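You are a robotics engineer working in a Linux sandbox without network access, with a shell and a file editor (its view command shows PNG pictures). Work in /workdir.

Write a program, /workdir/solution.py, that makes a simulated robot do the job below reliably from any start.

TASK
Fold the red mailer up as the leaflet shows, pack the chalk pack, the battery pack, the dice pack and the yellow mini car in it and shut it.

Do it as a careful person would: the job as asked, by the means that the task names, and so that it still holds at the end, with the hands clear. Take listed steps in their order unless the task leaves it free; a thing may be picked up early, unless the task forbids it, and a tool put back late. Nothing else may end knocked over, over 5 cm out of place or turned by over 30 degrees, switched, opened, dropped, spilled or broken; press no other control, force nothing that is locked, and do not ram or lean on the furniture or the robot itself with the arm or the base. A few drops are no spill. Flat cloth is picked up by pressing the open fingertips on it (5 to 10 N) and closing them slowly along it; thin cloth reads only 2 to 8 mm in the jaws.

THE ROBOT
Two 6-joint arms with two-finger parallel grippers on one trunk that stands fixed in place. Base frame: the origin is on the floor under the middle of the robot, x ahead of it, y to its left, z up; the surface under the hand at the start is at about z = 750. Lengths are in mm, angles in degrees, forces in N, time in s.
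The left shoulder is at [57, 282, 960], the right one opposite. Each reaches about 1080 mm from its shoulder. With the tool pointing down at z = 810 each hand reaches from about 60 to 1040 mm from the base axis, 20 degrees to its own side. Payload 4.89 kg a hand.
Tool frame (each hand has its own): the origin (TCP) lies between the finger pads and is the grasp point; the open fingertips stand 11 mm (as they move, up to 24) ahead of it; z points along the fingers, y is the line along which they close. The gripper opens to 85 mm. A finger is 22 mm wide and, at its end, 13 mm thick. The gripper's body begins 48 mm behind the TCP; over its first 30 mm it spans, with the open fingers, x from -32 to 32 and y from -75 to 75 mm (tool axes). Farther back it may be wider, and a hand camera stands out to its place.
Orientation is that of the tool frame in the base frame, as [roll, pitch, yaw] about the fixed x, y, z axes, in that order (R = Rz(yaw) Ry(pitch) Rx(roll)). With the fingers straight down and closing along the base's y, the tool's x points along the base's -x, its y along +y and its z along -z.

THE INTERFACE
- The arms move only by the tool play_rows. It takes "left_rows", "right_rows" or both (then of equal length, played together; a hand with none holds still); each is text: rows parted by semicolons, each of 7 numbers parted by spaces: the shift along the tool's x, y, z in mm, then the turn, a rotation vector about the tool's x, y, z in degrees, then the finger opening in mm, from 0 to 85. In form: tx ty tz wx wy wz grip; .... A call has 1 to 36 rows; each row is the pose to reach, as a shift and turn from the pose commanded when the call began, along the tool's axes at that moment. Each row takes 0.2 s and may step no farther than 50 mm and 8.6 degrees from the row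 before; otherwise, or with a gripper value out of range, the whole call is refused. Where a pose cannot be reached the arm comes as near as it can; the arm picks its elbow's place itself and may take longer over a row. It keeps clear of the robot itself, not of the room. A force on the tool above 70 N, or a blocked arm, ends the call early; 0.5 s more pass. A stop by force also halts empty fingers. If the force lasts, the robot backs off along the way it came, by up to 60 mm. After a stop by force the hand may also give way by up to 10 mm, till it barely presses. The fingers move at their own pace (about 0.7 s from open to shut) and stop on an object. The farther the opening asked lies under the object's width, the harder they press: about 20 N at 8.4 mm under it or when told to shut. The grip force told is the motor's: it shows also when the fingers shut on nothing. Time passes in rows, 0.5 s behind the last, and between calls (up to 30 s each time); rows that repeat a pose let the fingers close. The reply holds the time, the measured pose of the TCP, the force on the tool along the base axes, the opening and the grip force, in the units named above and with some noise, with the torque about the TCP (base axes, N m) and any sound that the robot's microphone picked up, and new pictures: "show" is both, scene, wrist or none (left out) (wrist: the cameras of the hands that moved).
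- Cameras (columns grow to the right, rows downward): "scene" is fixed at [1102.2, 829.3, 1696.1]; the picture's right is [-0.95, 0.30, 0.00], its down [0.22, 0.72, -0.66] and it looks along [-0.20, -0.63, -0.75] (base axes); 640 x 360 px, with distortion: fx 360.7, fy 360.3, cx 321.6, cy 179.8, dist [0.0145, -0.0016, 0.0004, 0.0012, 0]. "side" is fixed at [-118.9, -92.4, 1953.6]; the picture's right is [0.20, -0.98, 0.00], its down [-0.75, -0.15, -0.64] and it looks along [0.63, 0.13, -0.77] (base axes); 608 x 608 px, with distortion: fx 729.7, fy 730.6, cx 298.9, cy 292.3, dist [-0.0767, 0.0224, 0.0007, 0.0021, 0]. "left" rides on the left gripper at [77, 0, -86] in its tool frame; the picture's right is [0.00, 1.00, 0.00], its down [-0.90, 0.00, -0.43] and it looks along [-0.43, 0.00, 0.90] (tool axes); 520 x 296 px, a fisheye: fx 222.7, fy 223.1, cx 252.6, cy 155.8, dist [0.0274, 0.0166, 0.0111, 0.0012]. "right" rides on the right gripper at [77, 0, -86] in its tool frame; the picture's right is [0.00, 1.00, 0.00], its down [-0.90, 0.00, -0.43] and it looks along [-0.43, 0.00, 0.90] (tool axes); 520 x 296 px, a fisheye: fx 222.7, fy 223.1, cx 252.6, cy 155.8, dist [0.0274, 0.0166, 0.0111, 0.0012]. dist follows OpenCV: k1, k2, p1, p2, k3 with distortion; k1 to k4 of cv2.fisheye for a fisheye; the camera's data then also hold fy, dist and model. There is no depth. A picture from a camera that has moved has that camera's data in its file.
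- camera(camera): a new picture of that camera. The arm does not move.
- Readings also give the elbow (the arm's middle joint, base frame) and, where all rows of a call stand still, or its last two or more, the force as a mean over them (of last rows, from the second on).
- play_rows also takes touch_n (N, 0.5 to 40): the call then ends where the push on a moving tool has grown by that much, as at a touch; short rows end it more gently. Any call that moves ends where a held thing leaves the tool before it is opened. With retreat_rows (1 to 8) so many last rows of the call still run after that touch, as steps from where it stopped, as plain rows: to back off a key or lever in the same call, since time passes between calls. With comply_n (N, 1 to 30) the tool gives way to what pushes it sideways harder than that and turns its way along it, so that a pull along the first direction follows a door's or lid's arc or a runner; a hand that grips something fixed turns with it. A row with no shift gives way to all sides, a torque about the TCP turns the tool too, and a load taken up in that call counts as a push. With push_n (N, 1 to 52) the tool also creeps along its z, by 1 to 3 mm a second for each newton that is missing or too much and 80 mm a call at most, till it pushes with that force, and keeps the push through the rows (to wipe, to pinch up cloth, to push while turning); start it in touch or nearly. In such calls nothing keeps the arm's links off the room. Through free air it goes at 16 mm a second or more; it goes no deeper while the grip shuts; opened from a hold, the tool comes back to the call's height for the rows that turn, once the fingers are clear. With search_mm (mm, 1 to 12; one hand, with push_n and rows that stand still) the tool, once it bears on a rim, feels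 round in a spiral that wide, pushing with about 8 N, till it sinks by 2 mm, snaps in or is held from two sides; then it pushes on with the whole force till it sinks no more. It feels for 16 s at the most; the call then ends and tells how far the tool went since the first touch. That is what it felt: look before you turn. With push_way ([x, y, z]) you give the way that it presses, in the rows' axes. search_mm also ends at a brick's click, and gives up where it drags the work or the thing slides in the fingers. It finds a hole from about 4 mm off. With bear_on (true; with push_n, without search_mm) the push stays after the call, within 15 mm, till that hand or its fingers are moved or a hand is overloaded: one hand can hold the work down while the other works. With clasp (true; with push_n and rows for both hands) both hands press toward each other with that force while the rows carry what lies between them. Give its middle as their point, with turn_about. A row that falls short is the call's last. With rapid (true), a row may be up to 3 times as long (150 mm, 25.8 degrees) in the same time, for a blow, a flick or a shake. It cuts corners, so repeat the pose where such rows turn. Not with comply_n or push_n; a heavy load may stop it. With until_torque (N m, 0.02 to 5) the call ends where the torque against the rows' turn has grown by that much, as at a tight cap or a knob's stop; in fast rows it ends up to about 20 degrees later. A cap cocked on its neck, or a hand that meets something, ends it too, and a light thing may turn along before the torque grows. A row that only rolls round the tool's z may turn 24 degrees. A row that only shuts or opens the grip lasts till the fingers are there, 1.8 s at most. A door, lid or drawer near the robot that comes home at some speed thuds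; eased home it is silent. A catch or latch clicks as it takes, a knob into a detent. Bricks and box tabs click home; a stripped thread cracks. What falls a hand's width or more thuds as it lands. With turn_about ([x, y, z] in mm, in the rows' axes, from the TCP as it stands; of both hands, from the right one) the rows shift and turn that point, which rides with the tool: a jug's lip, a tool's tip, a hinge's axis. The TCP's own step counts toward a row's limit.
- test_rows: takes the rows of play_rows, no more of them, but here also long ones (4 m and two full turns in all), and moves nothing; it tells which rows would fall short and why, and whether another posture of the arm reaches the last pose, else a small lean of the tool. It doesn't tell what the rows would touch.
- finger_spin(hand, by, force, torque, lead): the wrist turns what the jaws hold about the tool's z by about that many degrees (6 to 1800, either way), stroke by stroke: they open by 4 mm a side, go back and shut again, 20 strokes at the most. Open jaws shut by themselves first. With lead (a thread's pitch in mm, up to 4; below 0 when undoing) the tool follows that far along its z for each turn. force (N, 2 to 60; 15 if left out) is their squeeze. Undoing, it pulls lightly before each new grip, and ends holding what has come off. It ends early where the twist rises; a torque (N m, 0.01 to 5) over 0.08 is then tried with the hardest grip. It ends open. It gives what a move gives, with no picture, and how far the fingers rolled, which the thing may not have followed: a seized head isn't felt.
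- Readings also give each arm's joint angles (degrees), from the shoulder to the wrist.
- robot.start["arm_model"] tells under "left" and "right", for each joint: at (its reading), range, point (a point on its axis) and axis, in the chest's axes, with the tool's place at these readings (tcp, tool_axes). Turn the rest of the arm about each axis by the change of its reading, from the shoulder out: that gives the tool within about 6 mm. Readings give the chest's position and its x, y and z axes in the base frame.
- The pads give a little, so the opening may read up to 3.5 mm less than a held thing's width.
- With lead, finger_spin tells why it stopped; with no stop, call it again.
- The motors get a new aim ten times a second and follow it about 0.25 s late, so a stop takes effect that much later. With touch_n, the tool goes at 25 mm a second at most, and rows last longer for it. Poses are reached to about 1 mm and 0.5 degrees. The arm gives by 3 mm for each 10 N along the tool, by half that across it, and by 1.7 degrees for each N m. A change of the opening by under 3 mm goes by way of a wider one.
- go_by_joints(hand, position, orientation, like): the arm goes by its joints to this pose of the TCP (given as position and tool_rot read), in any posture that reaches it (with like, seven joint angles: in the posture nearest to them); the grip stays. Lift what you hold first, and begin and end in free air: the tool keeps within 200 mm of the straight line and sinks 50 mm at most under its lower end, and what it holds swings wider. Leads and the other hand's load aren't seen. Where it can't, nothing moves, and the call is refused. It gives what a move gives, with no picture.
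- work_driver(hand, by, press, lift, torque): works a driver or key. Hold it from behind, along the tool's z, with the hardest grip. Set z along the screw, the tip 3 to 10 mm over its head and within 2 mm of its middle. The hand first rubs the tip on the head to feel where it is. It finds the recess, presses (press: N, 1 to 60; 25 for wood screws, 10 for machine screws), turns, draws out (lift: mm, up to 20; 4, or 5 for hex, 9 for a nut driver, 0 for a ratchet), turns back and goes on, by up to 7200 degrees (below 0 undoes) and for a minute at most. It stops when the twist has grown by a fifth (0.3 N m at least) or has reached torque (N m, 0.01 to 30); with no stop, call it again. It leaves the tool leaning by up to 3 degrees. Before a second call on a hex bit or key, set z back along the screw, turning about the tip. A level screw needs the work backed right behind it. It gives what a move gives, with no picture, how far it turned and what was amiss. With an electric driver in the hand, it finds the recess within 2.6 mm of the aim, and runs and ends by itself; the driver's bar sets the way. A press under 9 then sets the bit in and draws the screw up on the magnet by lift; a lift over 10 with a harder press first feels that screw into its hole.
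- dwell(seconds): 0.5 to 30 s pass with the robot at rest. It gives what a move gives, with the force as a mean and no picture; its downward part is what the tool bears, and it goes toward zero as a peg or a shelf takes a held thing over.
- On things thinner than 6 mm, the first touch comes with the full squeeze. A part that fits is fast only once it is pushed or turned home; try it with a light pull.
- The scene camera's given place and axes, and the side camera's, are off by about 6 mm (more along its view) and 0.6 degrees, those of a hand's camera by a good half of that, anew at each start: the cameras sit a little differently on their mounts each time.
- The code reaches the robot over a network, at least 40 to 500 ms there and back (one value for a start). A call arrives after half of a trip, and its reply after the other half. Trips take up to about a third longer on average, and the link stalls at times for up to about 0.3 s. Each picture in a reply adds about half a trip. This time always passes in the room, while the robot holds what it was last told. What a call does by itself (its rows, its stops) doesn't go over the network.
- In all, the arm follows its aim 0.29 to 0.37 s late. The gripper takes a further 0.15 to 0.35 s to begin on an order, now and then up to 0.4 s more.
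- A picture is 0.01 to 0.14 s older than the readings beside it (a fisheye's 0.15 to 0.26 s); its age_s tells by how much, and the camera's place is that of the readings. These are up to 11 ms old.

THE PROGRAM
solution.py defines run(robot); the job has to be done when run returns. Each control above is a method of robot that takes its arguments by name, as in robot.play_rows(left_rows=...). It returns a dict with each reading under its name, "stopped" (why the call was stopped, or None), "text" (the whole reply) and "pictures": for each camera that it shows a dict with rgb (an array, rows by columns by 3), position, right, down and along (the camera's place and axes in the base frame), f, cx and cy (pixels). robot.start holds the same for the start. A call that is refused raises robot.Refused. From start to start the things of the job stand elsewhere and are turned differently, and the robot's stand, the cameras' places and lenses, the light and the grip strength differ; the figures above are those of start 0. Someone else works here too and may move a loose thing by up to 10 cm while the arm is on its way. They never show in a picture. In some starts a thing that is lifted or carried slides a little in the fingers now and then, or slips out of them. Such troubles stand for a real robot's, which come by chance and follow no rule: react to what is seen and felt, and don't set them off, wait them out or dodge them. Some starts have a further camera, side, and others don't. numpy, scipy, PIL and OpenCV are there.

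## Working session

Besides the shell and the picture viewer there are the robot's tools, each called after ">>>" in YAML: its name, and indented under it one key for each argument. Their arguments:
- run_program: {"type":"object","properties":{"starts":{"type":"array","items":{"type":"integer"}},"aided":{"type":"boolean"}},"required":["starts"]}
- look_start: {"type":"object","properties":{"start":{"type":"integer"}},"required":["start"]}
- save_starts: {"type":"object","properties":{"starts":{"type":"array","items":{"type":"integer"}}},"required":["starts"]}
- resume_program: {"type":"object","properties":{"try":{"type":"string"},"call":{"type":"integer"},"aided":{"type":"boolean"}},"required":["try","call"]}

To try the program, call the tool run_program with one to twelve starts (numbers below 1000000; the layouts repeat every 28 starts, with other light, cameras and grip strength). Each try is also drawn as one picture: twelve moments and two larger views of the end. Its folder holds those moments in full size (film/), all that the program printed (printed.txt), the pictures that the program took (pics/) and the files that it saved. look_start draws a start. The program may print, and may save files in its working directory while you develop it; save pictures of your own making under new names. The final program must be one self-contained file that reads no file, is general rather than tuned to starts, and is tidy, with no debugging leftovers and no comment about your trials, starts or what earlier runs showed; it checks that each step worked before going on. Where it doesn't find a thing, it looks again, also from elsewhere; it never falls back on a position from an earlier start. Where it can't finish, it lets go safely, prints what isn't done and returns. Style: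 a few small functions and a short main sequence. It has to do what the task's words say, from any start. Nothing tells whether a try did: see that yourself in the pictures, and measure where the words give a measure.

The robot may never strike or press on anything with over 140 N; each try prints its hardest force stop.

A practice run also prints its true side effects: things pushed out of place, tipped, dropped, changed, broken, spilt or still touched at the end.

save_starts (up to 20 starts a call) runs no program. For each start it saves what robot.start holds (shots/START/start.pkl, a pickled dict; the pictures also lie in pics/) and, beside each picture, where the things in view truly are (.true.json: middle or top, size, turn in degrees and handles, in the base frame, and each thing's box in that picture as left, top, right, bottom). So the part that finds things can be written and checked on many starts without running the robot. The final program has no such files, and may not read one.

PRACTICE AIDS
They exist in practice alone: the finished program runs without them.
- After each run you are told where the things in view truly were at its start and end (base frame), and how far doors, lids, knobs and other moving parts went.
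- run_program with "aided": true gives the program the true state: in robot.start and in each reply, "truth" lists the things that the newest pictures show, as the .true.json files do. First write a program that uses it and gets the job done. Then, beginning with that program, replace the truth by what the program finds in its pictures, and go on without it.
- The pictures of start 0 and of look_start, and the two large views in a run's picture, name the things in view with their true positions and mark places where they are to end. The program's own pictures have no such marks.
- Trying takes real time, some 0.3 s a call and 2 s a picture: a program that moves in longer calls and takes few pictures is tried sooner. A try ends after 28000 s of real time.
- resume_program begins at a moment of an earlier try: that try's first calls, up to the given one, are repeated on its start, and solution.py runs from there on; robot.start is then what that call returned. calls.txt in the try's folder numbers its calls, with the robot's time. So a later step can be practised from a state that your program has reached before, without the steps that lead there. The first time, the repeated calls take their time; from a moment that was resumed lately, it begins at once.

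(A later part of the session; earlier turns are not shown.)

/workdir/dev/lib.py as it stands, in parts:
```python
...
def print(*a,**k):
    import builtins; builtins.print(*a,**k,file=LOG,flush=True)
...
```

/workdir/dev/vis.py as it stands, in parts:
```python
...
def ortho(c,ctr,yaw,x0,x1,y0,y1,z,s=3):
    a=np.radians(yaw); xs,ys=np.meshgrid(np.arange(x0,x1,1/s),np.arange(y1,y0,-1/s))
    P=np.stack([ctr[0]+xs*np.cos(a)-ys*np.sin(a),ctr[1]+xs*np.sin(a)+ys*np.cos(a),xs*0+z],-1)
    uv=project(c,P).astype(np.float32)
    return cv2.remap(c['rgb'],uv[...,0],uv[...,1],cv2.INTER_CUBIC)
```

```bash
cd /workdir; cat dev/s6.py; echo ------; cat dev/e18.py; echo ------; cat dev/kin.py; echo -----; cat dev/vis.py; echo ----; cat dev/room0.py; echo ----; cat dev/show.sh dev/mk.sh dev/sheet.py
```

```text
def lidframe(bw,lam):
    return A([0,56.6+58.5*cs(bw),1.35+58.5*sn(bw)]),A([0,sn(lam),cs(lam)]),A([0,-cs(lam),sn(lam)])
def lidnow(b): return now(b,'back wall'),90-now(b,'back wall')-now(b,'lid')
def hold_lid(b,F,s,lam=3):
    h=HAND(s); bw,l0=lidnow(b)
    def P(l,v,g):
        O,u,n=lidframe(bw,l); return tipP(F,O+u*v-s*X*10,axes(-u,s*X),g)
    b.go(h,P(l0,215,40),P(l0,175,40),P(l0,102,40)); b.go(h,P(l0,102,0),hold=3); st(b,F,'pinch',h)
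    b.go(h,*[P(l,102,0) for l in np.linspace(l0,lam,5)]); st(b,F,'upright',h)
    b.go(h,b.cmd[h],hold=6,push_n=10,bear_on=True); st(b,F,'hold',h); ang(b,'held',*ALL)
    return bw,lam
def let_lid(b,F,s):
    h=HAND(s); m=b.meas(h); b.go(h,Pose(m.p,m.R,50),hold=3); b.go(h,Pose(m.p+Z*100,m.R,50),Pose(m.p+Z*100+F.R@[170*s,0,0],m.R,50))
def wing(b,F,s,lid,T=5,gap=19):
    h=HAND(s); O,u,n=lidframe(*lid); R=axes(-s*X*sn(50)-u*cs(50),s*X)
    P=lambda a,m,g=36,v=55: tipP(F,O+s*X*(91.8+a)+n*(m-g/2)+u*v,R,g)
    b.go(h,P(120,-25,36,120),P(70,-28),P(34,-26))
    b.go(h,P(34,-12),P(35,0),P(33,12),P(25,24),mm=8); st(b,F,'w1',h); ang(b,'w1',*ALL)
    b.go(h,P(13,28),P(0,28),P(-15,28),P(-30,28),mm=8); st(b,F,'w2',h); ang(b,'w2',*ALL)
    b.go(h,P(-30,gap-2,gap),hold=3); st(b,F,'w3',h); ang(b,'w3',*ALL)
    b.r.dwell(seconds=T)
    b.go(h,P(-30,28),P(-15,28),P(0,28),P(20,28),P(40,28),mm=8); b.go(h,P(120,28,36,120)); ang(b,'w4',h,*ALL)
def tuck(b,F,h,top=110,back=45,x=0,T=1):
    bw,l0=lidnow(b)
    def P(t,lam,r=14,g=0):
        O,u,n=lidframe(bw,lam); d=u*cs(t)+n*sn(t); m=n*cs(t)-u*sn(t)
        return tipP(F,O+u*109.4+d*r+X*x,axes(-d,X if h=='right' else -X),g)
    b.go(h,P(0,l0,110,36),P(0,l0,60,36),P(0,l0,20,36)); b.go(h,P(0,l0,20),hold=3); st(b,F,'t0',h)
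    K=np.linspace(0,1,16)
    b.go(h,*[P(top*k,l0+(back-l0)*min(1,1.5*k),20) for k in K]); st(b,F,'t1',h); ang(b,'t1',*ALL)
    b.r.dwell(seconds=T)
    b.go(h,*[P(top-45*k,back-15*k,20) for k in K[::2]]); st(b,F,'t2',h)
    b.go(h,P(top-45,back-15,20,30),hold=3); b.go(h,P(top-45,back-15,110,30)); ang(b,'t3',h,*ALL)
GOODS=(('chalk pack',33,17,-48.5,-48.5),('battery pack',31,17,2,-18.5),('dice pack',20,19,25,8),('yellow mini car',29,21,50,50))
def pack(b,F,h):
    for name,w,ht,x0,x1 in GOODS:
        t=b.truth[name]; G=Frame([*t['centre'][:2],759],t['yaw']); print(name,t['size'],t['yaw'])
        ax=X if t['size'][0]>t['size'][1] else Y
        if (G.R@ax)@(F.R@-Y)<0: ax=-ax
        R=axes(-Z,ax); P=lambda z,g: tipP(G,[0,0,z],R,g)
        b.go(h,P(240,w+22),P(50,w+22),P(6,w+22)); b.go(h,Pose(P(6,w).p,P(6,w).R,0),hold=4); st(b,G,'got',h)
        R=axes(-Z,-Y); Q=lambda x,z,g=0: Pose(tipP(F,[x,2,z+6+2.7],R,w).p,F.R@R,g)
        c=b.cmd[h]; b.go(h,Pose(c.p+Z*200,c.R),Q(x0,200),Q(x0,70)); b.go(h,Q(x0,30),Q(x0,1.5),mm=15); st(b,F,'down',h)
        b.go(h,Q(x1,1.5),Q(x1,.3),mm=6); st(b,F,'slid',h)
        b.go(h,Q(x1,.3,w+4),hold=3); b.go(h,Q(x1,60,w+4),Q(x1,200,w+4))
    ang(b,'packed',h,*ALL)
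    for name,*_ in GOODS: t=b.truth[name]; print(name,F.loc(t['centre']),t['yaw']-F.yaw)
def hold_wall(b,F,s,y=-5,N=45,g=36,L=48):
    h=HAND(s); R=leaning(s*X,L,-Y); out=s*X*cs(L)-Z*sn(L)
    P=lambda x,z: tipP(F,A([s*x,y,z])+out*g/2,R,g)
    b.go(h,P(170,150),P(100.5,90),P(100.5,65))
    b.go(h,b.cmd[h],hold=8,push_n=N,bear_on=True,way=-Z); print('wall',padtip(b,F,h,-s*X),F.R.T@b.force(h),b.last[h+'_opening']); ang(b,'wall',*ALL)
def shut(b,F,s):
    h=HAND(-s); bw,l0=lidnow(b)
    def P(phi,a,t=None,L=14,g=85):
        O,u,n=lidframe(bw,90-phi); R=leaning(-Y,L,-s*X); c=-Y*cs(L)-Z*sn(L); C=O+u*109.4+s*X*40-n*1.35; p=C-u*a
        p=p+c*min(0,(C-p)@c)
        if t:
            k=phi+L; r=min(52,a*sn(k)/max(.01,sn(t-k))); g=(C+(u*cs(t)+n*sn(t))*r-p)@c+2
        return tipP(F,p+c*g/2,R,g)
    p=P(90-l0+10,10,L=0); b.go(h,Pose(p.p+Z*90,p.R,85),p)
    b.go(h,*[P(f,np.interp(f,[45,90],[48,10]),L=np.interp(f,[45,90],[14,0])) for f in np.linspace(90-l0,55,12)]); st(b,F,'c1',h); ang(b,'c1',*ALL)
    b.go(h,P(50,46),P(45,48),P(40,48)); st(b,F,'c2',h); ang(b,'c2',*ALL)
    b.go(h,P(38,48,80),P(37,48,87),P(35,48,95),P(33,48,101),P(32,48,105),hold=2); st(b,F,'c3',h); ang(b,'c3',*ALL)
    b.go(h,*[P(f,48,105) for f in (30,28,26,24,22,20)],P(18,48,102)); st(b,F,'c4',h); ang(b,'c4',*ALL)
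    b.go(h,*[P(18,48,g=g) for g in (55,65,75,85)],*[P(f,np.interp(f,[0,18],[30,48])) for f in (15,12,9,6,3,1,0)]); st(b,F,'c5',h); ang(b,'c5',*ALL)
    b.go(h,b.cmd[h],hold=6,push_n=8,way=-Z); st(b,F,'c6',h); ang(b,'c6',*ALL)
    b.r.dwell(seconds=10); c=b.meas(h); b.go(h,Pose(c.p+Z*15,c.R),mm=3); b.go(h,Pose(c.p+Z*150,c.R)); ang(b,'c7',*ALL)
------
def run(robot):
    b=Bot(robot); F=Frame([685,70,750],-166)
    step2(b,F,Frame([655,95,750],-92)); side(b,1); side(b,-1); print('call',b.n)
    for s in (-1,1):
        F=tframe(b); lid=hold_lid(b,F,-s); wing(b,F,s,lid); let_lid(b,F,-s); ang(b,'free',*ALL)
    F=tframe(b); press(b,F,'left',(-50,-15),leaning(-X,10,-Y)); tuck(b,F,'right',x=35); unhold(b,'left'); away(b,F,-1); ang(b,'free',*ALL)
    F=tframe(b); pack(b,F,'right'); away(b,F,1)
    F=tframe(b); hold_wall(b,F,-1); shut(b,F,-1); unhold(b,'left'); b.r.dwell(seconds=10); ang(b,'end',*ALL)
------
def arm(h,p,R):
    """joint angles and link points of an arm whose TCP is at p, R"""
    k=1 if h=='right' else -1; B=A([60,-420*k,960.]); z=R[:,2]; W2=p-242*z; d=(W2-B)[:2]; r=np.hypot(*d)
    if r<140: return None
    az=np.degrees(np.arctan2(d[1],d[0])-k*np.arcsin(134/r)); e=A([cs(az),sn(az),0]); m=k*np.cross(Z,e)
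    pitch=np.degrees(np.arctan2(z@e,-z[2])); a5=e*cs(pitch)+Z*sn(pitch); W1=W2-100*a5
    u,v=(W1-B)@e,(W1-B)[2]; L=np.hypot(u,v); c=(L*L-425**2-392.2**2)/(2*425*392.2)
    if c>1: return None
    bend=np.degrees(np.arccos(c)); sh=np.degrees(np.arctan2(u,v)-np.arctan2(392.2*sn(bend),425+392.2*cs(bend)))
    roll=np.degrees(np.arctan2(-R[:,0]@np.cross(z,a5),-R[:,0]@a5))
    E=B+425*(e*sn(sh)+Z*cs(sh))
    return A([az*k,sh,bend,sh+bend+pitch,np.degrees(np.arccos(z@m)),roll]),dict(B=B,E=E,W1=W1,W2=W2,m=m)
-----
import numpy as np, cv2
def project(c,P):
    P=np.asarray(P,float); d=P-np.asarray(c['position']); x=d@c['right']; y=d@c['down']; z=d@c['along']; k=c['dist']
    if c['model']=='fisheye':
        r=np.hypot(x,y)+1e-9; t=np.arctan2(r,z); s=t*(1+k[0]*t**2+k[1]*t**4+k[2]*t**6+k[3]*t**8)/r; u,v=x*s,y*s
    else:
        x=x/z;y=y/z; r2=x*x+y*y; s=1+k[0]*r2+k[1]*r2**2+k[4]*r2**3
        u=x*s+2*k[2]*x*y+k[3]*(r2+2*x*x); v=y*s+k[2]*(r2+2*y*y)+2*k[3]*x*y
    return np.stack([c['f']*u+c['cx'],c['fy']*v+c['cy']],-1)
def ortho(c,ctr,yaw,x0,x1,y0,y1,z,s=3):
    a=np.radians(yaw); xs,ys=np.meshgrid(np.arange(x0,x1,1/s),np.arange(y1,y0,-1/s))
    P=np.stack([ctr[0]+xs*np.cos(a)-ys*np.sin(a),ctr[1]+xs*np.sin(a)+ys*np.cos(a),xs*0+z],-1)
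    uv=project(c,P).astype(np.float32)
    return cv2.remap(c['rgb'],uv[...,0],uv[...,1],cv2.INTER_CUBIC)
----
import pickle,json,glob,numpy as np,cv2
from vis import *
def rays(c,uv):
    p=((np.asarray(uv,float)-[c['cx'],c['cy']])/[c['f'],c['fy']]).reshape(-1,1,2); k=np.array(c['dist'],float)
    q=(cv2.fisheye.undistortPoints(p,np.eye(3),k) if c['model']=='fisheye' else cv2.undistortPoints(p,np.eye(3),k))[:,0]
    return np.c_[q,np.ones(len(q))]@np.array([c['right'],c['down'],c['along']])
def onplane(c,uv,z):
    d=rays(c,uv); o=np.array(c['position']); return o+d*((z-o[2])/d[:,2])[:,None]
T=[]
for s in range(28):
    d=pickle.load(open(f'../shots/{s}/start.pkl','rb')); c=d['pictures']['scene']; im=cv2.GaussianBlur(c['rgb'],(0,0),.7).astype(float)+1
    r,g,b=im.transpose(2,0,1); red=((r>1.5*g)&(r>1.4*b)&(r>30)).astype(np.uint8)
    n,lab,stt,cen=cv2.connectedComponentsWithStats(red); k=1+np.argmax(stt[1:,4]); m=(lab==k).astype(np.uint8)
    ring=(cv2.dilate(m,np.ones((13,13)))>0)&(cv2.dilate(m,np.ones((7,7)))==0); tab=np.median(im[ring],0)
    rel=im/tab; paper=((rel[...,0]>1.15)&(rel[...,0]/rel[...,2]>1.06)&(abs(rel[...,0]/rel[...,1]-1.05)<.12)).astype(np.uint8)
    cnt,_=cv2.findContours(paper,cv2.RETR_EXTERNAL,cv2.CHAIN_APPROX_NONE); fill=np.zeros_like(paper); cv2.drawContours(fill,cnt,-1,1,-1)
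    fill=cv2.morphologyEx(fill,cv2.MORPH_OPEN,cv2.getStructuringElement(2,(5,5)))
    n2,l2=cv2.connectedComponents(fill); votes=np.bincount([l2[int(y),int(x)] for (x,y),a in zip(cen[1:],stt[1:,4]) if a>15],minlength=n2); k2=1+np.argmax(votes[1:])
    hull=cv2.convexHull(np.argwhere(l2==k2)[:,::-1].astype(np.float32)); quad=cv2.approxPolyN(hull,4)[0] if hasattr(cv2,'approxPolyN') else None
    D=rays(c,quad); o=np.array(c['position']); G=onplane(c,quad,750); best=None
    for i in range(4):
        a,bb=G[i],G[(i+1)%4]; e=(bb-a)/np.linalg.norm(bb-a)
        cc=o+D[(i+2)%4]*((bb-o)@e/(D[(i+2)%4]@e)); dd=o+D[(i+3)%4]*((a-o)@e/(D[(i+3)%4]@e))
        err=np.linalg.norm((cc-bb)-(dd-a))+1e4*(min(cc[2],dd[2])<800)
        if best is None or err<best[0]: best=(err,a,bb,(cc-bb+dd-a)/2)
    err,a,bb,up=best; e=(bb-a)/np.linalg.norm(bb-a); nrm=np.array([-e[1],e[0],0]); 
    if nrm@(a-o)<0: nrm=-nrm; a,bb=bb,a; e=-e
    print(s,'err %.0f'%err,'right end',bb[:2].round(),'len %.0f'%np.linalg.norm(bb-a),'dir %.1f'%np.degrees(np.arctan2(e[1],e[0])),'up',round(up@nrm),round(up[2]),votes[k2],tab.round())
    O=ortho(c,bb,np.degrees(np.arctan2(e[1],e[0])),-600,1100,-500,400,750,.2); O=np.clip(O*(120/tab),0,255).astype(np.uint8); cv2.putText(O,str(s),(3,15),0,.5,(255,255,0)); O[80,::4]=255; O[::4,120]=255; T.append(O)
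T+=[T[0]*0]*2
cv2.imwrite('../pics/s.png',np.vstack([np.hstack(T[i*5:i*5+5]) for i in range(6)])[...,::-1]); print(cv2.__version__)
----
#!/bin/bash
cd /workdir/runs; for d in $1_*; do echo == $d; grep -E "^(edge|lifted|nipped)" $d/log.txt | sed -E 's/ [a-z]+=-?0\b//g' ; sed -n '/^call/,$p' $d/log.txt | sed -E 's/ (lbe|lfe|liw|low|lwt|rbe|rfe|riw|row|rwt)=-?[0-9]+//g'; done
#!/bin/bash
cd /workdir/dev; cat lib.py "$@" > ../solution.py; python3 -m py_compile ../solution.py && echo ok
import sys,glob,json,os,numpy as np,cv2
from vis import project
# sheet.py run x y z halfwidth_mm out files...
run=sys.argv[1]; P=np.array([float(v) for v in sys.argv[2].split(',')]); W=float(sys.argv[3]); S=int(os.environ.get('S',380)); C=int(os.environ.get('C',4))
ims=[]
for pat in sys.argv[4:]:
    for f in sorted(glob.glob(f'/workdir/runs/{run}/pics/{pat}*.png')):
        im=cv2.imread(f); jf=f[:-4]+'.json'
        c=json.load(open(jf)); 
        if 'f' not in c: c['f']=c['fx']
        c.setdefault('model','pinhole')
        if 'left' in f[-12:] or 'right' in f[-12:]: t=cv2.resize(im,(S,int(S*im.shape[0]/im.shape[1]))); t=np.pad(t,((0,S-t.shape[0]),(0,0),(0,0)))
        else:
            u=project(c,P); r=W*c['f']/np.linalg.norm(P-np.array(c['position'])); k=S/(2*r)
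            t=cv2.warpAffine(im,np.array([[k,0,S/2-k*u[0]],[0,k,S/2-k*u[1]]]),(S,S),flags=cv2.INTER_CUBIC)
        t=np.clip(255*(t/255.)**.7,0,255).astype(np.uint8)
        cv2.putText(t,os.path.basename(f)[:-4],(4,16),0,.5,(0,255,255),1); ims.append(t)
while len(ims)%C: ims.append(ims[0]*0)
cv2.imwrite('/workdir/pics/s.png',np.vstack([np.hstack(ims[i:i+C]) for i in range(0,len(ims),C)]))
```

View /workdir/start0/pics/000_scene.png

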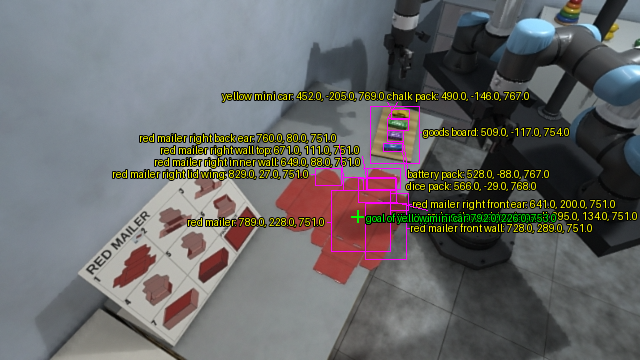

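View /workdir/start0/pics/000_side.png

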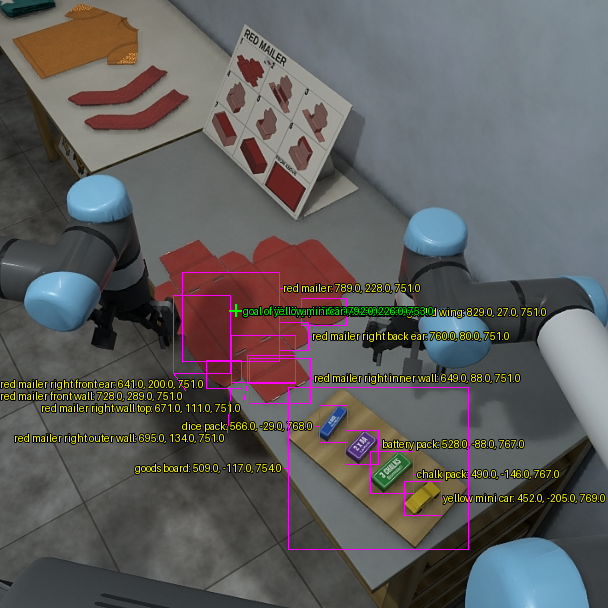

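View /workdir/pics/leaf.png

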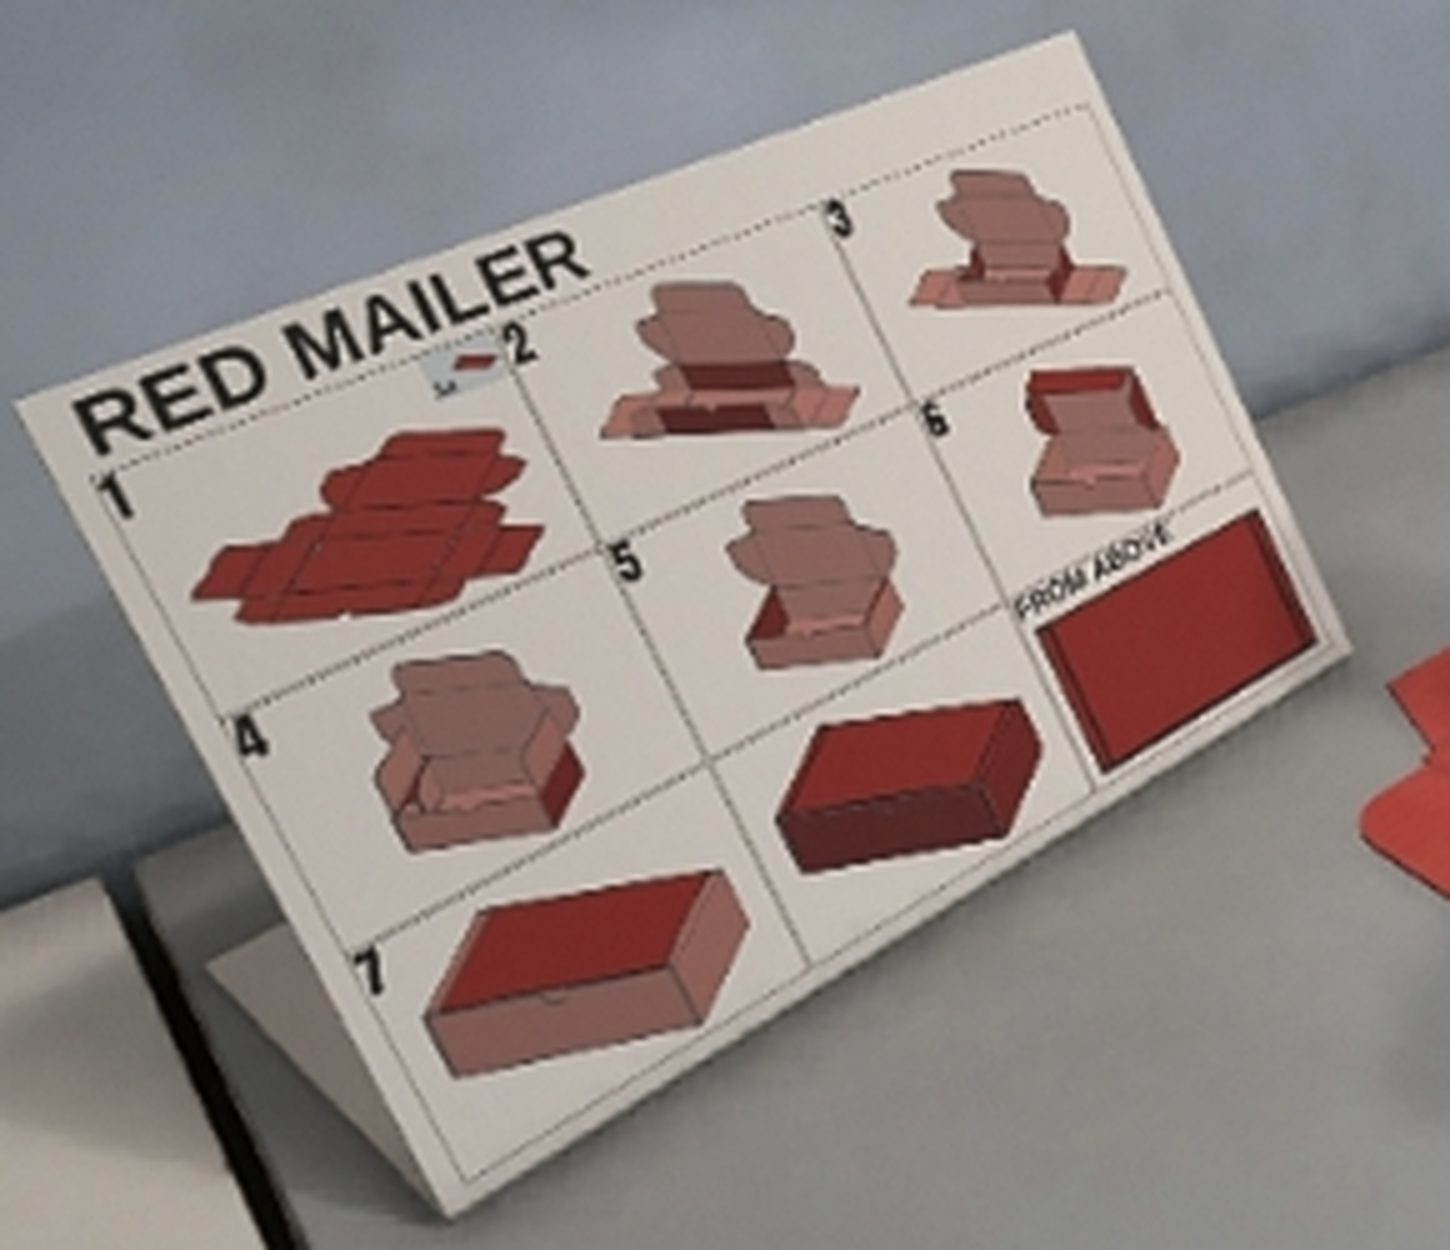

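```bash
cd /workdir; cat dev/e19.py; ls runs | tail -20; ls runs/038* | head -40; cat summ.py; python3 -c "
import json;d=json.load(open('shots/0/pics/000_scene.true.json'));print(json.dumps(d)[:3500])"
```

```text
def run(robot):
    b=Bot(robot); F=Frame([685,70,750],-166); h='left'; o=-Y; cam=X; H='right'
    for mode in('bear','pos'):
      ang(b,''); F=tframe(b)
      R=leaning([cs(50),sn(50),0],25,[cs(50),sn(50),0]); p=A([40,10,3.])
      b.go(H,tipP(F,p+Z*100,R,0),tipP(F,p+Z*8,R,0))
      if mode=='bear': b.go(H,b.cmd[H],hold=8,push_n=40,bear_on=True,way=-Z)
      else: b.go(H,*[tipP(F,p+Z*z,R,0) for z in(4,1,-2,-5,-8)],hold=1)
      st(b,F,mode,H)
      b.go(h,pad(F,[-40,-125,90],o,2.5,85,cam))
      for comp,l0,tab in((2,2.5,4),(4,2.5,4),(7,2.5,4),(10,2.5,4),(6,2.5,12),(6,-2,4),(6,8,4)):
        ang(b,''); F=tframe(b); edge=A([-40,-115.1,0]); r=58.5
        P=lambda p: pad(F,p,o,l0,85,cam); ow=F.R@o; log='%d %.1f %d: '%(comp,l0,tab)
        b.go(h,P(edge+8*o+Z*20),P(edge+7*o+Z*5.5))
        b.go(h,b.cmd[h],hold=5,push_n=tab,way=-Z); c=b.cmd[h]
        b.go(h,*[Pose(c.p-ow*k,c.R) for k in range(2,20,2)],touch_n=7 if tab<5 else 11); c=b.cmd[h]
        at=lambda a,d: Pose(c.p+Z*(2+r*sn(a))-ow*(d+r*(1-cs(a))),c.R)
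        b.go(h,Pose(c.p-ow*comp,c.R),hold=1); log+='F %.1f %.1f z %.1f'%(b.force(h)@ow,b.force(h)[2],padtip(b,F,h,o)[2])
        b.go(h,at(4,comp),at(12,comp))
        for i in range(3):
            b.cam('scene'); a=now(b,'front wall'); e=padtip(b,F,h,o)
            log+=' | t%.1f F %.1f %.1f slip %.1f'%(b.last['time_s'],b.force(h)@ow,b.force(h)[2],e[2]-r*sn(a))
            if i<2: b.r.dwell(seconds=.7)
        print(log,'H',b.force(H))
        b.go(h,at(0,0),at(0,-10),at(20,-10))
      for i in range(4): b.absorb(b.r.dwell(seconds=5)); print('H',b.force(H),b.meas(H).p)
      unhold(b,H)
025_start19
026_start19
027_start19
028_start19
029_start1
029_start19
030_start19
031_start19
032_start19
033_start19
033_start47
034_start47
035_start19
035_start47
036_start19
036_start47
037_start19
037_start75
038_start19
038_start47
runs/038_start19:
calls.txt
film
film.png
log.txt
pics
printed.txt
solution.py
trace.txt

runs/038_start47:
calls.txt
film
film.png
log.txt
pics
printed.txt
solution.py
trace.txt
import json,glob,pickle,os
import numpy as np
from PIL import Image, ImageDraw
for s in range(28):
    d=pickle.load(open(f'shots/{s}/start.pkl','rb'))
    T={}
    for f in glob.glob(f'shots/{s}/pics/*true.json'):
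        for t in json.load(open(f))['things']: T[t['name']]=t
    print(s,list(d['pictures']),d['left_position'],d['right_position'],d['chest position'])
    for n,t in T.items():
        if 'size' in t: print('    ',n,t.get('centre',t.get('top')),t['size'],t['yaw'])
for k in range(2):
  ims=[Image.open(f'shots/{s}/pics/000_scene.png') for s in range(k*14,k*14+14)]
  W=Image.new('RGB',(640*3,360*5))
  for i,im in enumerate(ims):
    ImageDraw.Draw(im).text((5,5),str(k*14+i)+str(im.size),fill='yellow')
    W.paste(im.resize((640,360)),(640*(i%3),360*(i//3)))
  W.save(f'pics/scenes{k}.png')
{"time_s": 0.0, "things": [{"name": "red mailer", "centre": [789.0, 228.0, 751.0], "size": [206.0, 113.0, 3.0], "yaw": -135.0, "tilt": 0, "foot_top_z": [750.0, 753.0], "box": [331, 190, 390, 251]}, {"name": "chalk pack", "centre": [490.0, -146.0, 767.0], "size": [74.0, 33.0, 17.0], "yaw": -36.0, "tilt": 0, "foot_top_z": [759.0, 776.0], "box": [387, 118, 408, 130]}, {"name": "red mailer inside", "top": [792.0, 226.0, 753.0], "size": [162.0, 86.0], "yaw": -135.0}, {"name": "battery pack", "centre": [528.0, -88.0, 767.0], "size": [54.0, 31.0, 17.0], "yaw": -30.0, "tilt": 0, "foot_top_z": [759.0, 776.0], "box": [387, 130, 403, 141]}, {"name": "dice pack", "centre": [566.0, -29.0, 768.0], "size": [68.0, 20.0, 19.0], "yaw": -23.0, "tilt": 0, "foot_top_z": [759.0, 778.0], "box": [383, 143, 402, 151]}, {"name": "yellow mini car", "centre": [452.0, -205.0, 769.0], "size": [68.0, 29.0, 21.0], "yaw": -39.0, "tilt": 0, "foot_top_z": [759.0, 780.0], "box": [391, 109, 409, 119]}, {"name": "goods board", "centre": [509.0, -117.0, 754.0], "size": [150.0, 300.0, 9.0], "yaw": -33.0, "tilt": 0, "foot_top_z": [750.0, 759.0], "box": [370, 106, 419, 163]}, {"name": "red mailer right front ear", "centre": [641.0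, 200.0, 751.0], "handles": [[630.0, 184.0, 751.0]], "moves": "turns", "axis": [-0.71, 0.71, 0.0], "pivot": [657.0, 219.0, 751.0], "now": -0.0, "shut_open": [90.0, 0.0], "box": [390, 193, 408, 210]}, {"name": "red mailer right inner wall", "centre": [649.0, 88.0, 751.0], "handles": [[634.0, 73.0, 751.0]], "moves": "turns", "axis": [-0.71, 0.71, 0.0], "pivot": [669.0, 109.0, 751.0], "now": 0.0, "shut_open": [90.0, 0.0], "box": [367, 168, 400, 189]}, {"name": "red mailer front wall", "centre": [728.0, 289.0, 751.0], "moves": "turns", "axis": [0.71, 0.71, 0.0], "pivot": [749.0, 268.0, 751.0], "now": -0.0, "shut_open": [90.0, 0.0], "box": [365, 203, 406, 259]}, {"name": "red mailer right wall top", "centre": [671.0, 111.0, 751.0], "moves": "turns", "axis": [-0.71, 0.71, 0.0], "pivot": [674.0, 114.0, 751.0], "now": 0.0, "shut_open": [90.0, 0.0], "box": [366, 177, 395, 190]}, {"name": "red mailer right outer wall", "centre": [695.0, 134.0, 751.0], "moves": "turns", "axis": [-0.71, 0.71, 0.0], "pivot": [716.0, 155.0, 751.0], "now": -0.0, "shut_open": [90.0, 0.0], "box": [358, 178, 396, 202]}, {"name": "red mailer right back ear", "centre": [760.0, 80.0, 751.0], "handles": [[744.0, 69.0, 751.0]], "moves": "turns", "axis": [-0.71, 0.71, 0.0], "pivot": [779.0, 96.0, 751.0], "now": 0.0, "shut_open": [90.0, 0.0], "box": [343, 177, 363, 190]}, {"name": "red mailer right lid wing", "centre": [829.0, 27.0, 751.0], "handles": [[823.0, 4.0, 751.0]], "moves": "turns", "axis": [-0.71, 0.71, 0.0], "pivot": [843.0, 44.0, 751.0], "now": 0.0, "shut_open": [90.0, 0.0], "box": [315, 168, 341, 185]}]}
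```

```bash
cd /workdir/dev; python3 room0.py | head -30; python3 - <<'E'
import pickle,json,glob,numpy as np
for s in range(28):
    T={}
    for f in glob.glob(f'../shots/{s}/pics/*true.json'):
        for t in json.load(open(f))['things']: T[t['name']]=t
    d=pickle.load(open(f'../shots/{s}/start.pkl','rb'))
    m,b=T['red mailer'],T.get('goods board')
    print(s,m['centre'][:2],m['yaw'],'board',b and b['centre'][:2],b and b['yaw'],'side' in d['pictures'],np.round(d['pictures']['scene']['position']),d['left_position'],d['right_position'])
E
ls ../runs/001*/pics ../runs/002*/pics | head -40
```

```text
0 err 16 right end [1083.  144.] len 421 dir -132.9 up 146 262 8 [135. 141. 142.]
1 err 24 right end [941. 141.] len 429 dir -134.6 up 145 266 10 [102. 106. 100.]
2 err 18 right end [513. 754.] len 432 dir -92.7 up 151 262 6 [110. 124. 130.]
3 err 10135 right end [1155.   34.] len 452 dir 125.3 up 137 47 3 [138. 136. 133.]
4 err 4 right end [935. 287.] len 430 dir -141.0 up 154 260 8 [120. 129. 131.]
5 err 6 right end [1008.   89.] len 423 dir -126.7 up 153 256 10 [153. 162. 160.]
6 err 9 right end [1059.   26.] len 419 dir -134.3 up 151 257 8 [124. 134. 136.]
7 err 11 right end [1027.  181.] len 435 dir -126.1 up 155 259 8 [119. 125. 126.]
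8 err 10584 right end [905.  80.] len 448 dir 87.3 up -545 -256 2 [134. 146. 153.]
9 err 21 right end [935. 162.] len 428 dir -133.9 up 148 261 10 [121. 124. 120.]
10 err 8 right end [1081.   84.] len 417 dir -129.2 up 151 255 8 [106. 117. 128.]
11 err 17 right end [556. 758.] len 426 dir -93.3 up 149 264 11 [ 99. 105. 107.]
12 err 26 right end [567. 758.] len 426 dir -83.2 up 145 267 10 [105. 110. 111.]
13 err 12 right end [1055.  266.] len 418 dir -138.2 up 147 258 10 [134. 143. 142.]
14 err 1142 right end [503. 983.] len 148 dir -106.6 up -111 482 3 [88. 89. 90.]
15 err 10 right end [1004.  207.] len 423 dir -134.0 up 165 243 6 [142. 164. 176.]
16 err 30 right end [1015.   92.] len 417 dir -130.8 up 142 259 10 [131. 137. 131.]
17 err 1 right end [921. 242.] len 419 dir -140.5 up 150 255 8 [124. 130. 135.]
18 err 29 right end [926. 253.] len 427 dir -142.9 up 153 254 5 [125. 136. 137.]
19 err 3 right end [927. 179.] len 422 dir -149.1 up 148 263 7 [102. 113. 123.]
20 err 0 right end [1018.   58.] len 422 dir -132.8 up 150 258 10 [122. 124. 123.]
21 err 5 right end [955. 240.] len 433 dir -136.5 up 156 259 7 [173. 186. 191.]
22 err 9 right end [920. 137.] len 423 dir -137.7 up 154 255 8 [128. 133. 135.]
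23 err 65 right end [969. 297.] len 421 dir -139.7 up 133 278 7 [130. 143. 158.]
24 err 12 right end [976. 190.] len 424 dir -136.0 up 149 261 9 [118. 129. 133.]
25 err 53 right end [1028.  184.] len 423 dir -137.9 up 151 260 9 [160. 160. 156.]
26 err 17 right end [1052.  157.] len 419 dir -130.2 up 145 259 11 [107. 115. 117.]
27 err 10 right end [973. 213.] len 421 dir -134.1 up 153 257 8 [187. 215. 229.]
4.12.0
0 [789.0, 228.0] -135.0 board [509.0, -117.0] -33.0 True [1102.  829. 1696.] [487.8, 276.2, 1059.9] [542.8, -140.4, 1030.2]
1 [664.0, 185.0] -135.0 board [599.0, -277.0] -11.0 True [ 969.  972. 1545.] [550.4, 106.7, 1078.7] [563.7, -400.8, 1042.3]
2 [325.0, 569.0] -87.0 board [437.0, 168.0] -53.0 True [-369. 1550. 1622.] [400.5, 515.7, 1079.6] [472.4, 43.5, 1084.2]
3 [756.0, 66.0] -38.0 board [613.0, -199.0] 20.0 True [ 814.  982. 1390.] [631.4, 171.1, 1011.6] [552.5, -315.6, 991.8]
4 [695.0, 305.0] -160.0 board [435.0, -12.0] -46.0 True [1126.  922. 1612.] [495.2, 331.8, 1025.8] [630.2, -153.7, 1051.2]
5 [695.0, 159.0] -129.0 board [614.0, -207.0] 46.0 True [ 966.  965. 1510.] [540.7, 148.1, 993.7] [603.7, -381.7, 992.8]
6 [764.0, 57.0] -167.0 board [641.0, -343.0] -3.0 True [1026.  850. 2019.] [559.4, 35.7, 1042.1] [481.9, -434.0, 1073.8]
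7 [758.0, 291.0] -118.0 board [600.0, -123.0] -6.0 True [1006. 1254. 1867.] [573.9, 316.0, 1087.6] [545.2, -130.8, 1013.3]
8 [667.0, 158.0] -141.0 board [456.0, -176.0] 52.0 True [1179.  838. 1509.] [655.3, 248.4, 1082.8] [651.2, -315.2, 991.7]
9 [736.0, 168.0] -152.0 board [481.0, -212.0] 116.0 True [1090.  867. 1497.] [532.5, 174.7, 1050.6] [487.0, -277.6, 1067.6]
10 [785.0, 123.0] -152.0 board [733.0, -280.0] 34.0 True [1123. 1178. 1682.] [533.6, 171.6, 1000.9] [623.1, -336.4, 1041.4]
11 [354.0, 506.0] -97.0 board [417.0, 178.0] 86.0 True [-153. 1166. 1594.] [414.1, 435.0, 1041.8] [557.4, 60.0, 1048.0]
12 [431.0, 515.0] 48.0 board [574.0, 208.0] -164.0 True [-222. 1127. 1524.] [480.9, 566.5, 1089.3] [560.6, 0.4, 1017.6]
13 [818.0, 261.0] -141.0 board [613.0, -72.0] 32.0 True [ 944.  941. 1642.] [650.4, 427.3, 1073.3] [534.8, -168.2, 1057.6]
14 [340.0, 437.0] -83.0 board [564.0, 177.0] 75.0 True [ 134. 1249. 1590.] [452.1, 485.8, 1034.0] [559.7, 35.2, 1025.3]
15 [757.0, 290.0] -166.0 board [602.0, -150.0] 53.0 True [1020.  814. 1758.] [583.4, 283.5, 1018.2] [674.6, -304.6, 1048.4]
16 [670.0, 102.0] -140.0 board [580.0, -231.0] -145.0 True [ 856.  915. 1590.] [552.7, 93.3, 1027.2] [555.2, -274.3, 1062.9]
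17 [673.0, 151.0] -114.0 board [570.0, -230.0] -154.0 True [1081. 1202. 1824.] [542.0, 143.3, 1047.7] [562.2, -373.7, 1077.0]
18 [703.0, 134.0] -102.0 board [450.0, -108.0] 100.0 True [ 973. 1627. 1882.] [591.1, 313.3, 1062.1] [654.4, -243.5, 1067.8]
19 [685.0, 70.0] -166.0 board [485.0, -222.0] 55.0 True [1175.  729. 1592.] [552.3, 95.8, 1080.7] [512.6, -304.1, 1035.7]
20 [729.0, 109.0] -137.0 board [500.0, -264.0] -99.0 True [ 957.  844. 1607.] [552.4, 95.1, 1003.7] [534.1, -416.6, 1035.9]
21 [688.0, 191.0] -161.0 board [563.0, -134.0] -147.0 True [1201. 1214. 1740.] [570.2, 291.8, 1078.1] [510.4, -231.5, 991.5]
22 [708.0, 74.0] -133.0 board [623.0, -291.0] -156.0 True [1083.  802. 1582.] [587.4, 161.7, 1022.2] [517.8, -339.5, 1027.4]
23 [760.0, 352.0] -149.0 board [433.0, 42.0] -60.0 True [ 962.  877. 1761.] [481.2, 350.4, 1066.4] [559.7, -32.3, 1052.9]
24 [736.0, 209.0] -154.0 board [523.0, -184.0] 112.0 True [1038.  961. 1487.] [612.6, 215.8, 995.3] [661.2, -329.6, 1016.3]
25 [799.0, 218.0] -150.0 board [731.0, -244.0] -180.0 True [1189.  906. 1580.] [651.7, 297.4, 1040.1] [663.1, -384.6, 1087.8]
26 [743.0, 236.0] -121.0 board [598.0, -179.0] 134.0 True [ 793. 1102. 1449.] [570.0, 194.2, 1022.6] [601.7, -287.3, 1037.3]
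27 [769.0, 239.0] -146.0 board [557.0, -131.0] -5.0 True [ 992.  858. 1662.] [509.0, 234.4, 1074.4] [542.1, -143.3, 1087.0]ls: cannot access '../runs/001*/pics': No such file or directory
ls: cannot access '../runs/002*/pics': No such file or directory
```

```bash
cd /workdir; ls runs | head -12; for r in runs/00[0-9]_*; do echo $r $(ls $r/pics | grep -c png); done; cat geo.py | head -30; ls pics
```

```text
003_start1
004_start1
005_start17
006_start17
007_start17
008_start17
009_start17
010_start1
011_start19
012_start19
013_start19
014_start19
runs/003_start1 11
runs/004_start1 21
runs/005_start17 18
runs/006_start17 5
runs/007_start17 5
runs/008_start17 16
runs/009_start17 2
import json,glob,numpy as np
from scipy.optimize import least_squares
D={}
for s in range(28):
    T={}
    for f in glob.glob(f'shots/{s}/pics/*true.json'):
        for t in json.load(open(f))['things']: T[t['name']]=t
    m=T['red mailer']; c=np.array(m['centre']); a=np.radians(m['yaw'])
    R=np.array([[np.cos(a),-np.sin(a),0],[np.sin(a),np.cos(a),0],[0,0,1]])
    for n,t in T.items():
        if 'pivot' in t:
            D.setdefault(n,[]).append(np.r_[(np.array(t['pivot'])-c)@R,(np.array(t['centre'])-c)@R,np.array(t['axis'])@R,(np.array(t.get('handles',[c])[0])-c)@R,t['now'],t['shut_open']])
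np.set_printoptions(precision=1,suppress=True,linewidth=200)
for n,v in sorted(D.items()): print(f'{n[11:]:18s}',len(v),np.mean(v,0))
a.png
leaf.png
s.png
scenes0.png
scenes1.png
sides0.png
sides1.png
t.png
```

```bash
cd /workdir; python3 geo.py; ls runs/003_start1/pics runs/004_start1/pics | grep png | tr '\n' ' '; cd dev; python3 - <<'E'
import json,cv2,numpy as np,glob
T=[]
for f in sorted(glob.glob('../runs/00[34]_start1/pics/*left.png')+glob.glob('../runs/00[34]_start1/pics/*right.png')):
    t=cv2.resize(cv2.imread(f),(260,148)); cv2.putText(t,f[8:11]+' '+f.split('/')[-1][:-4],(3,14),0,.5,(0,255,255)); T.append(t)
while len(T)%5: T.append(T[0]*0)
cv2.imwrite('../pics/s.png',np.vstack([np.hstack(T[i:i+5]) for i in range(0,len(T),5)]))
E
```

```text
back wall          22 [-0.  56.6  0.  -0.1 86.   0.   1.  -0.   0.   0.   0.   0.   0.  90.   0. ]
front wall         27 [  0.  -56.7   0.   -0.1 -85.9   0.   -1.    0.    0.    0.    0.    0.    0.   90.    0. ]
left back ear      4 [ -99.8   86.8    0.  -124.8   84.4    0.     0.     1.     0.  -144.5   80.6    0.     0.    90.     0. ]
left front ear     16 [-100.   -86.9    0.  -125.1  -84.7    0.     0.     1.     0.  -144.4  -80.8    0.     0.    90.     0. ]
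left inner wall    3 [-169.1    0.     0.  -198.1    0.1    0.     0.     1.     0.  -219.5    0.     0.     0.    90.     0. ]
left lid wing      2 [ -91.6  168.6    0.  -113.4  171.6    0.     0.     1.     0.  -133.8  182.9    0.     0.    90.     0. ]
left outer wall    12 [-103.3   -0.1    0.  -132.9    0.1    0.     0.     1.     0.     0.     0.     0.     0.    90.     0. ]
left wall top      6 [-162.4    0.     0.  -165.7   -0.1    0.     0.     1.     0.     0.     0.     0.     0.    90.     0. ]
lid                8 [  0.  115.1   0.   -0.1 170.3   0.    1.    0.    0.    0.    0.    0.    0.   90.    0. ]
right back ear     23 [ 99.9  86.6   0.  124.9  84.4   0.    0.   -1.    0.  144.4  80.6   0.    0.   90.    0. ]
right front ear    25 [ 99.9 -86.9   0.  124.8 -84.8   0.    0.   -1.    0.  144.3 -80.8   0.    0.   90.    0. ]
right inner wall   25 [169.   -0.1   0.  198.1  -0.2   0.    0.   -1.    0.  219.4  -0.3   0.    0.   90.    0. ]
right lid wing     18 [ 91.9 168.7   0.  113.7 171.2   0.    0.   -1.    0.  133.8 182.8   0.    0.   90.    0. ]
right outer wall   25 [103.2  -0.3   0.  132.9  -0.2   0.    0.   -1.    0.    0.    0.    0.    0.   90.    0. ]
right wall top     25 [162.2  -0.2   0.  165.8  -0.2   0.    0.   -1.    0.    0.    0.    0.    0.   90.    0. ]
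tuck flap          4 [ -0.1 224.5   0.    0.2 251.    0.    1.    0.    0.    0.3 268.9   0.    0.   90.    0. ]
000_left.png 000_right.png 000_scene.png 000_side.png 002_left.png 005_left.png 007_left.png 010_left.png 012_left.png 015_left.png 018_right.png 000_left.png 000_right.png 000_scene.png 000_side.png 009_scene.png 011_scene.png 013_scene.png 015_scene.png 017_scene.png 019_scene.png 021_scene.png 023_scene.png 025_scene.png 027_scene.png 029_scene.png 031_scene.png 033_scene.png 035_scene.png 037_scene.png 039_scene.png 042_scene.png 
```

View /workdir/pics/s.png

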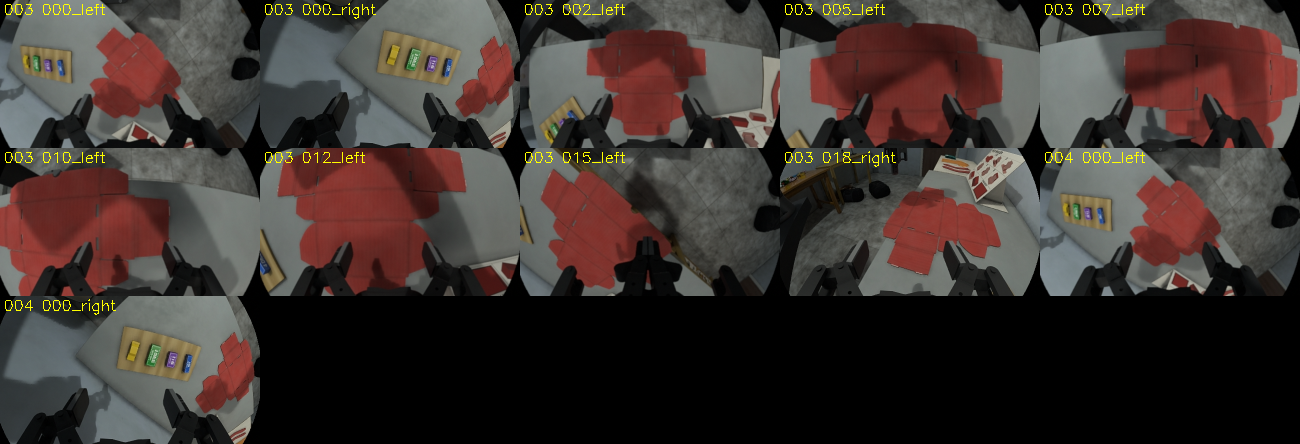

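```bash
cd /workdir/dev; python3 - <<'E'
import json,cv2,numpy as np
from vis import *
def load(f):
    c=json.load(open(f+'.json')); c['rgb']=cv2.imread(f+'.png'); c.setdefault('f',c.get('fx')); return c
T=[]
for n,(x0,x1,y0,y1) in (('007',(-20,240,-130,130)),('012',(-20,240,40,300))):
    c=load(f'../runs/003_start1/pics/{n}_left'); s=2.8
    O=ortho(c,(664,185),-135,x0,x1,y0,y1,752.7,s); O=np.clip(255*(O/255.)**.6,0,255).astype(np.uint8)
    for x in range(0,240,20): cv2.line(O,(int((x-x0)*s),0),(int((x-x0)*s),8),(0,255,255)); cv2.putText(O,str(x),(int((x-x0)*s)-8,20),0,.4,(0,255,255))
    for y in range(y0+(-y0)%20,y1,20): cv2.line(O,(0,int((y1-y)*s)),(8,int((y1-y)*s)),(0,255,255)); cv2.putText(O,str(y),(10,int((y1-y)*s)+4),0,.4,(0,255,255))
    for x in range(0,240,20):
        for y in range(y0+(-y0)%20,y1,20): cv2.circle(O,(int((x-x0)*s),int((y1-y)*s)),1,(255,255,0))
    T.append(O)
cv2.imwrite('../pics/s.png',np.hstack(T))
E
```

```text
(no output)
```

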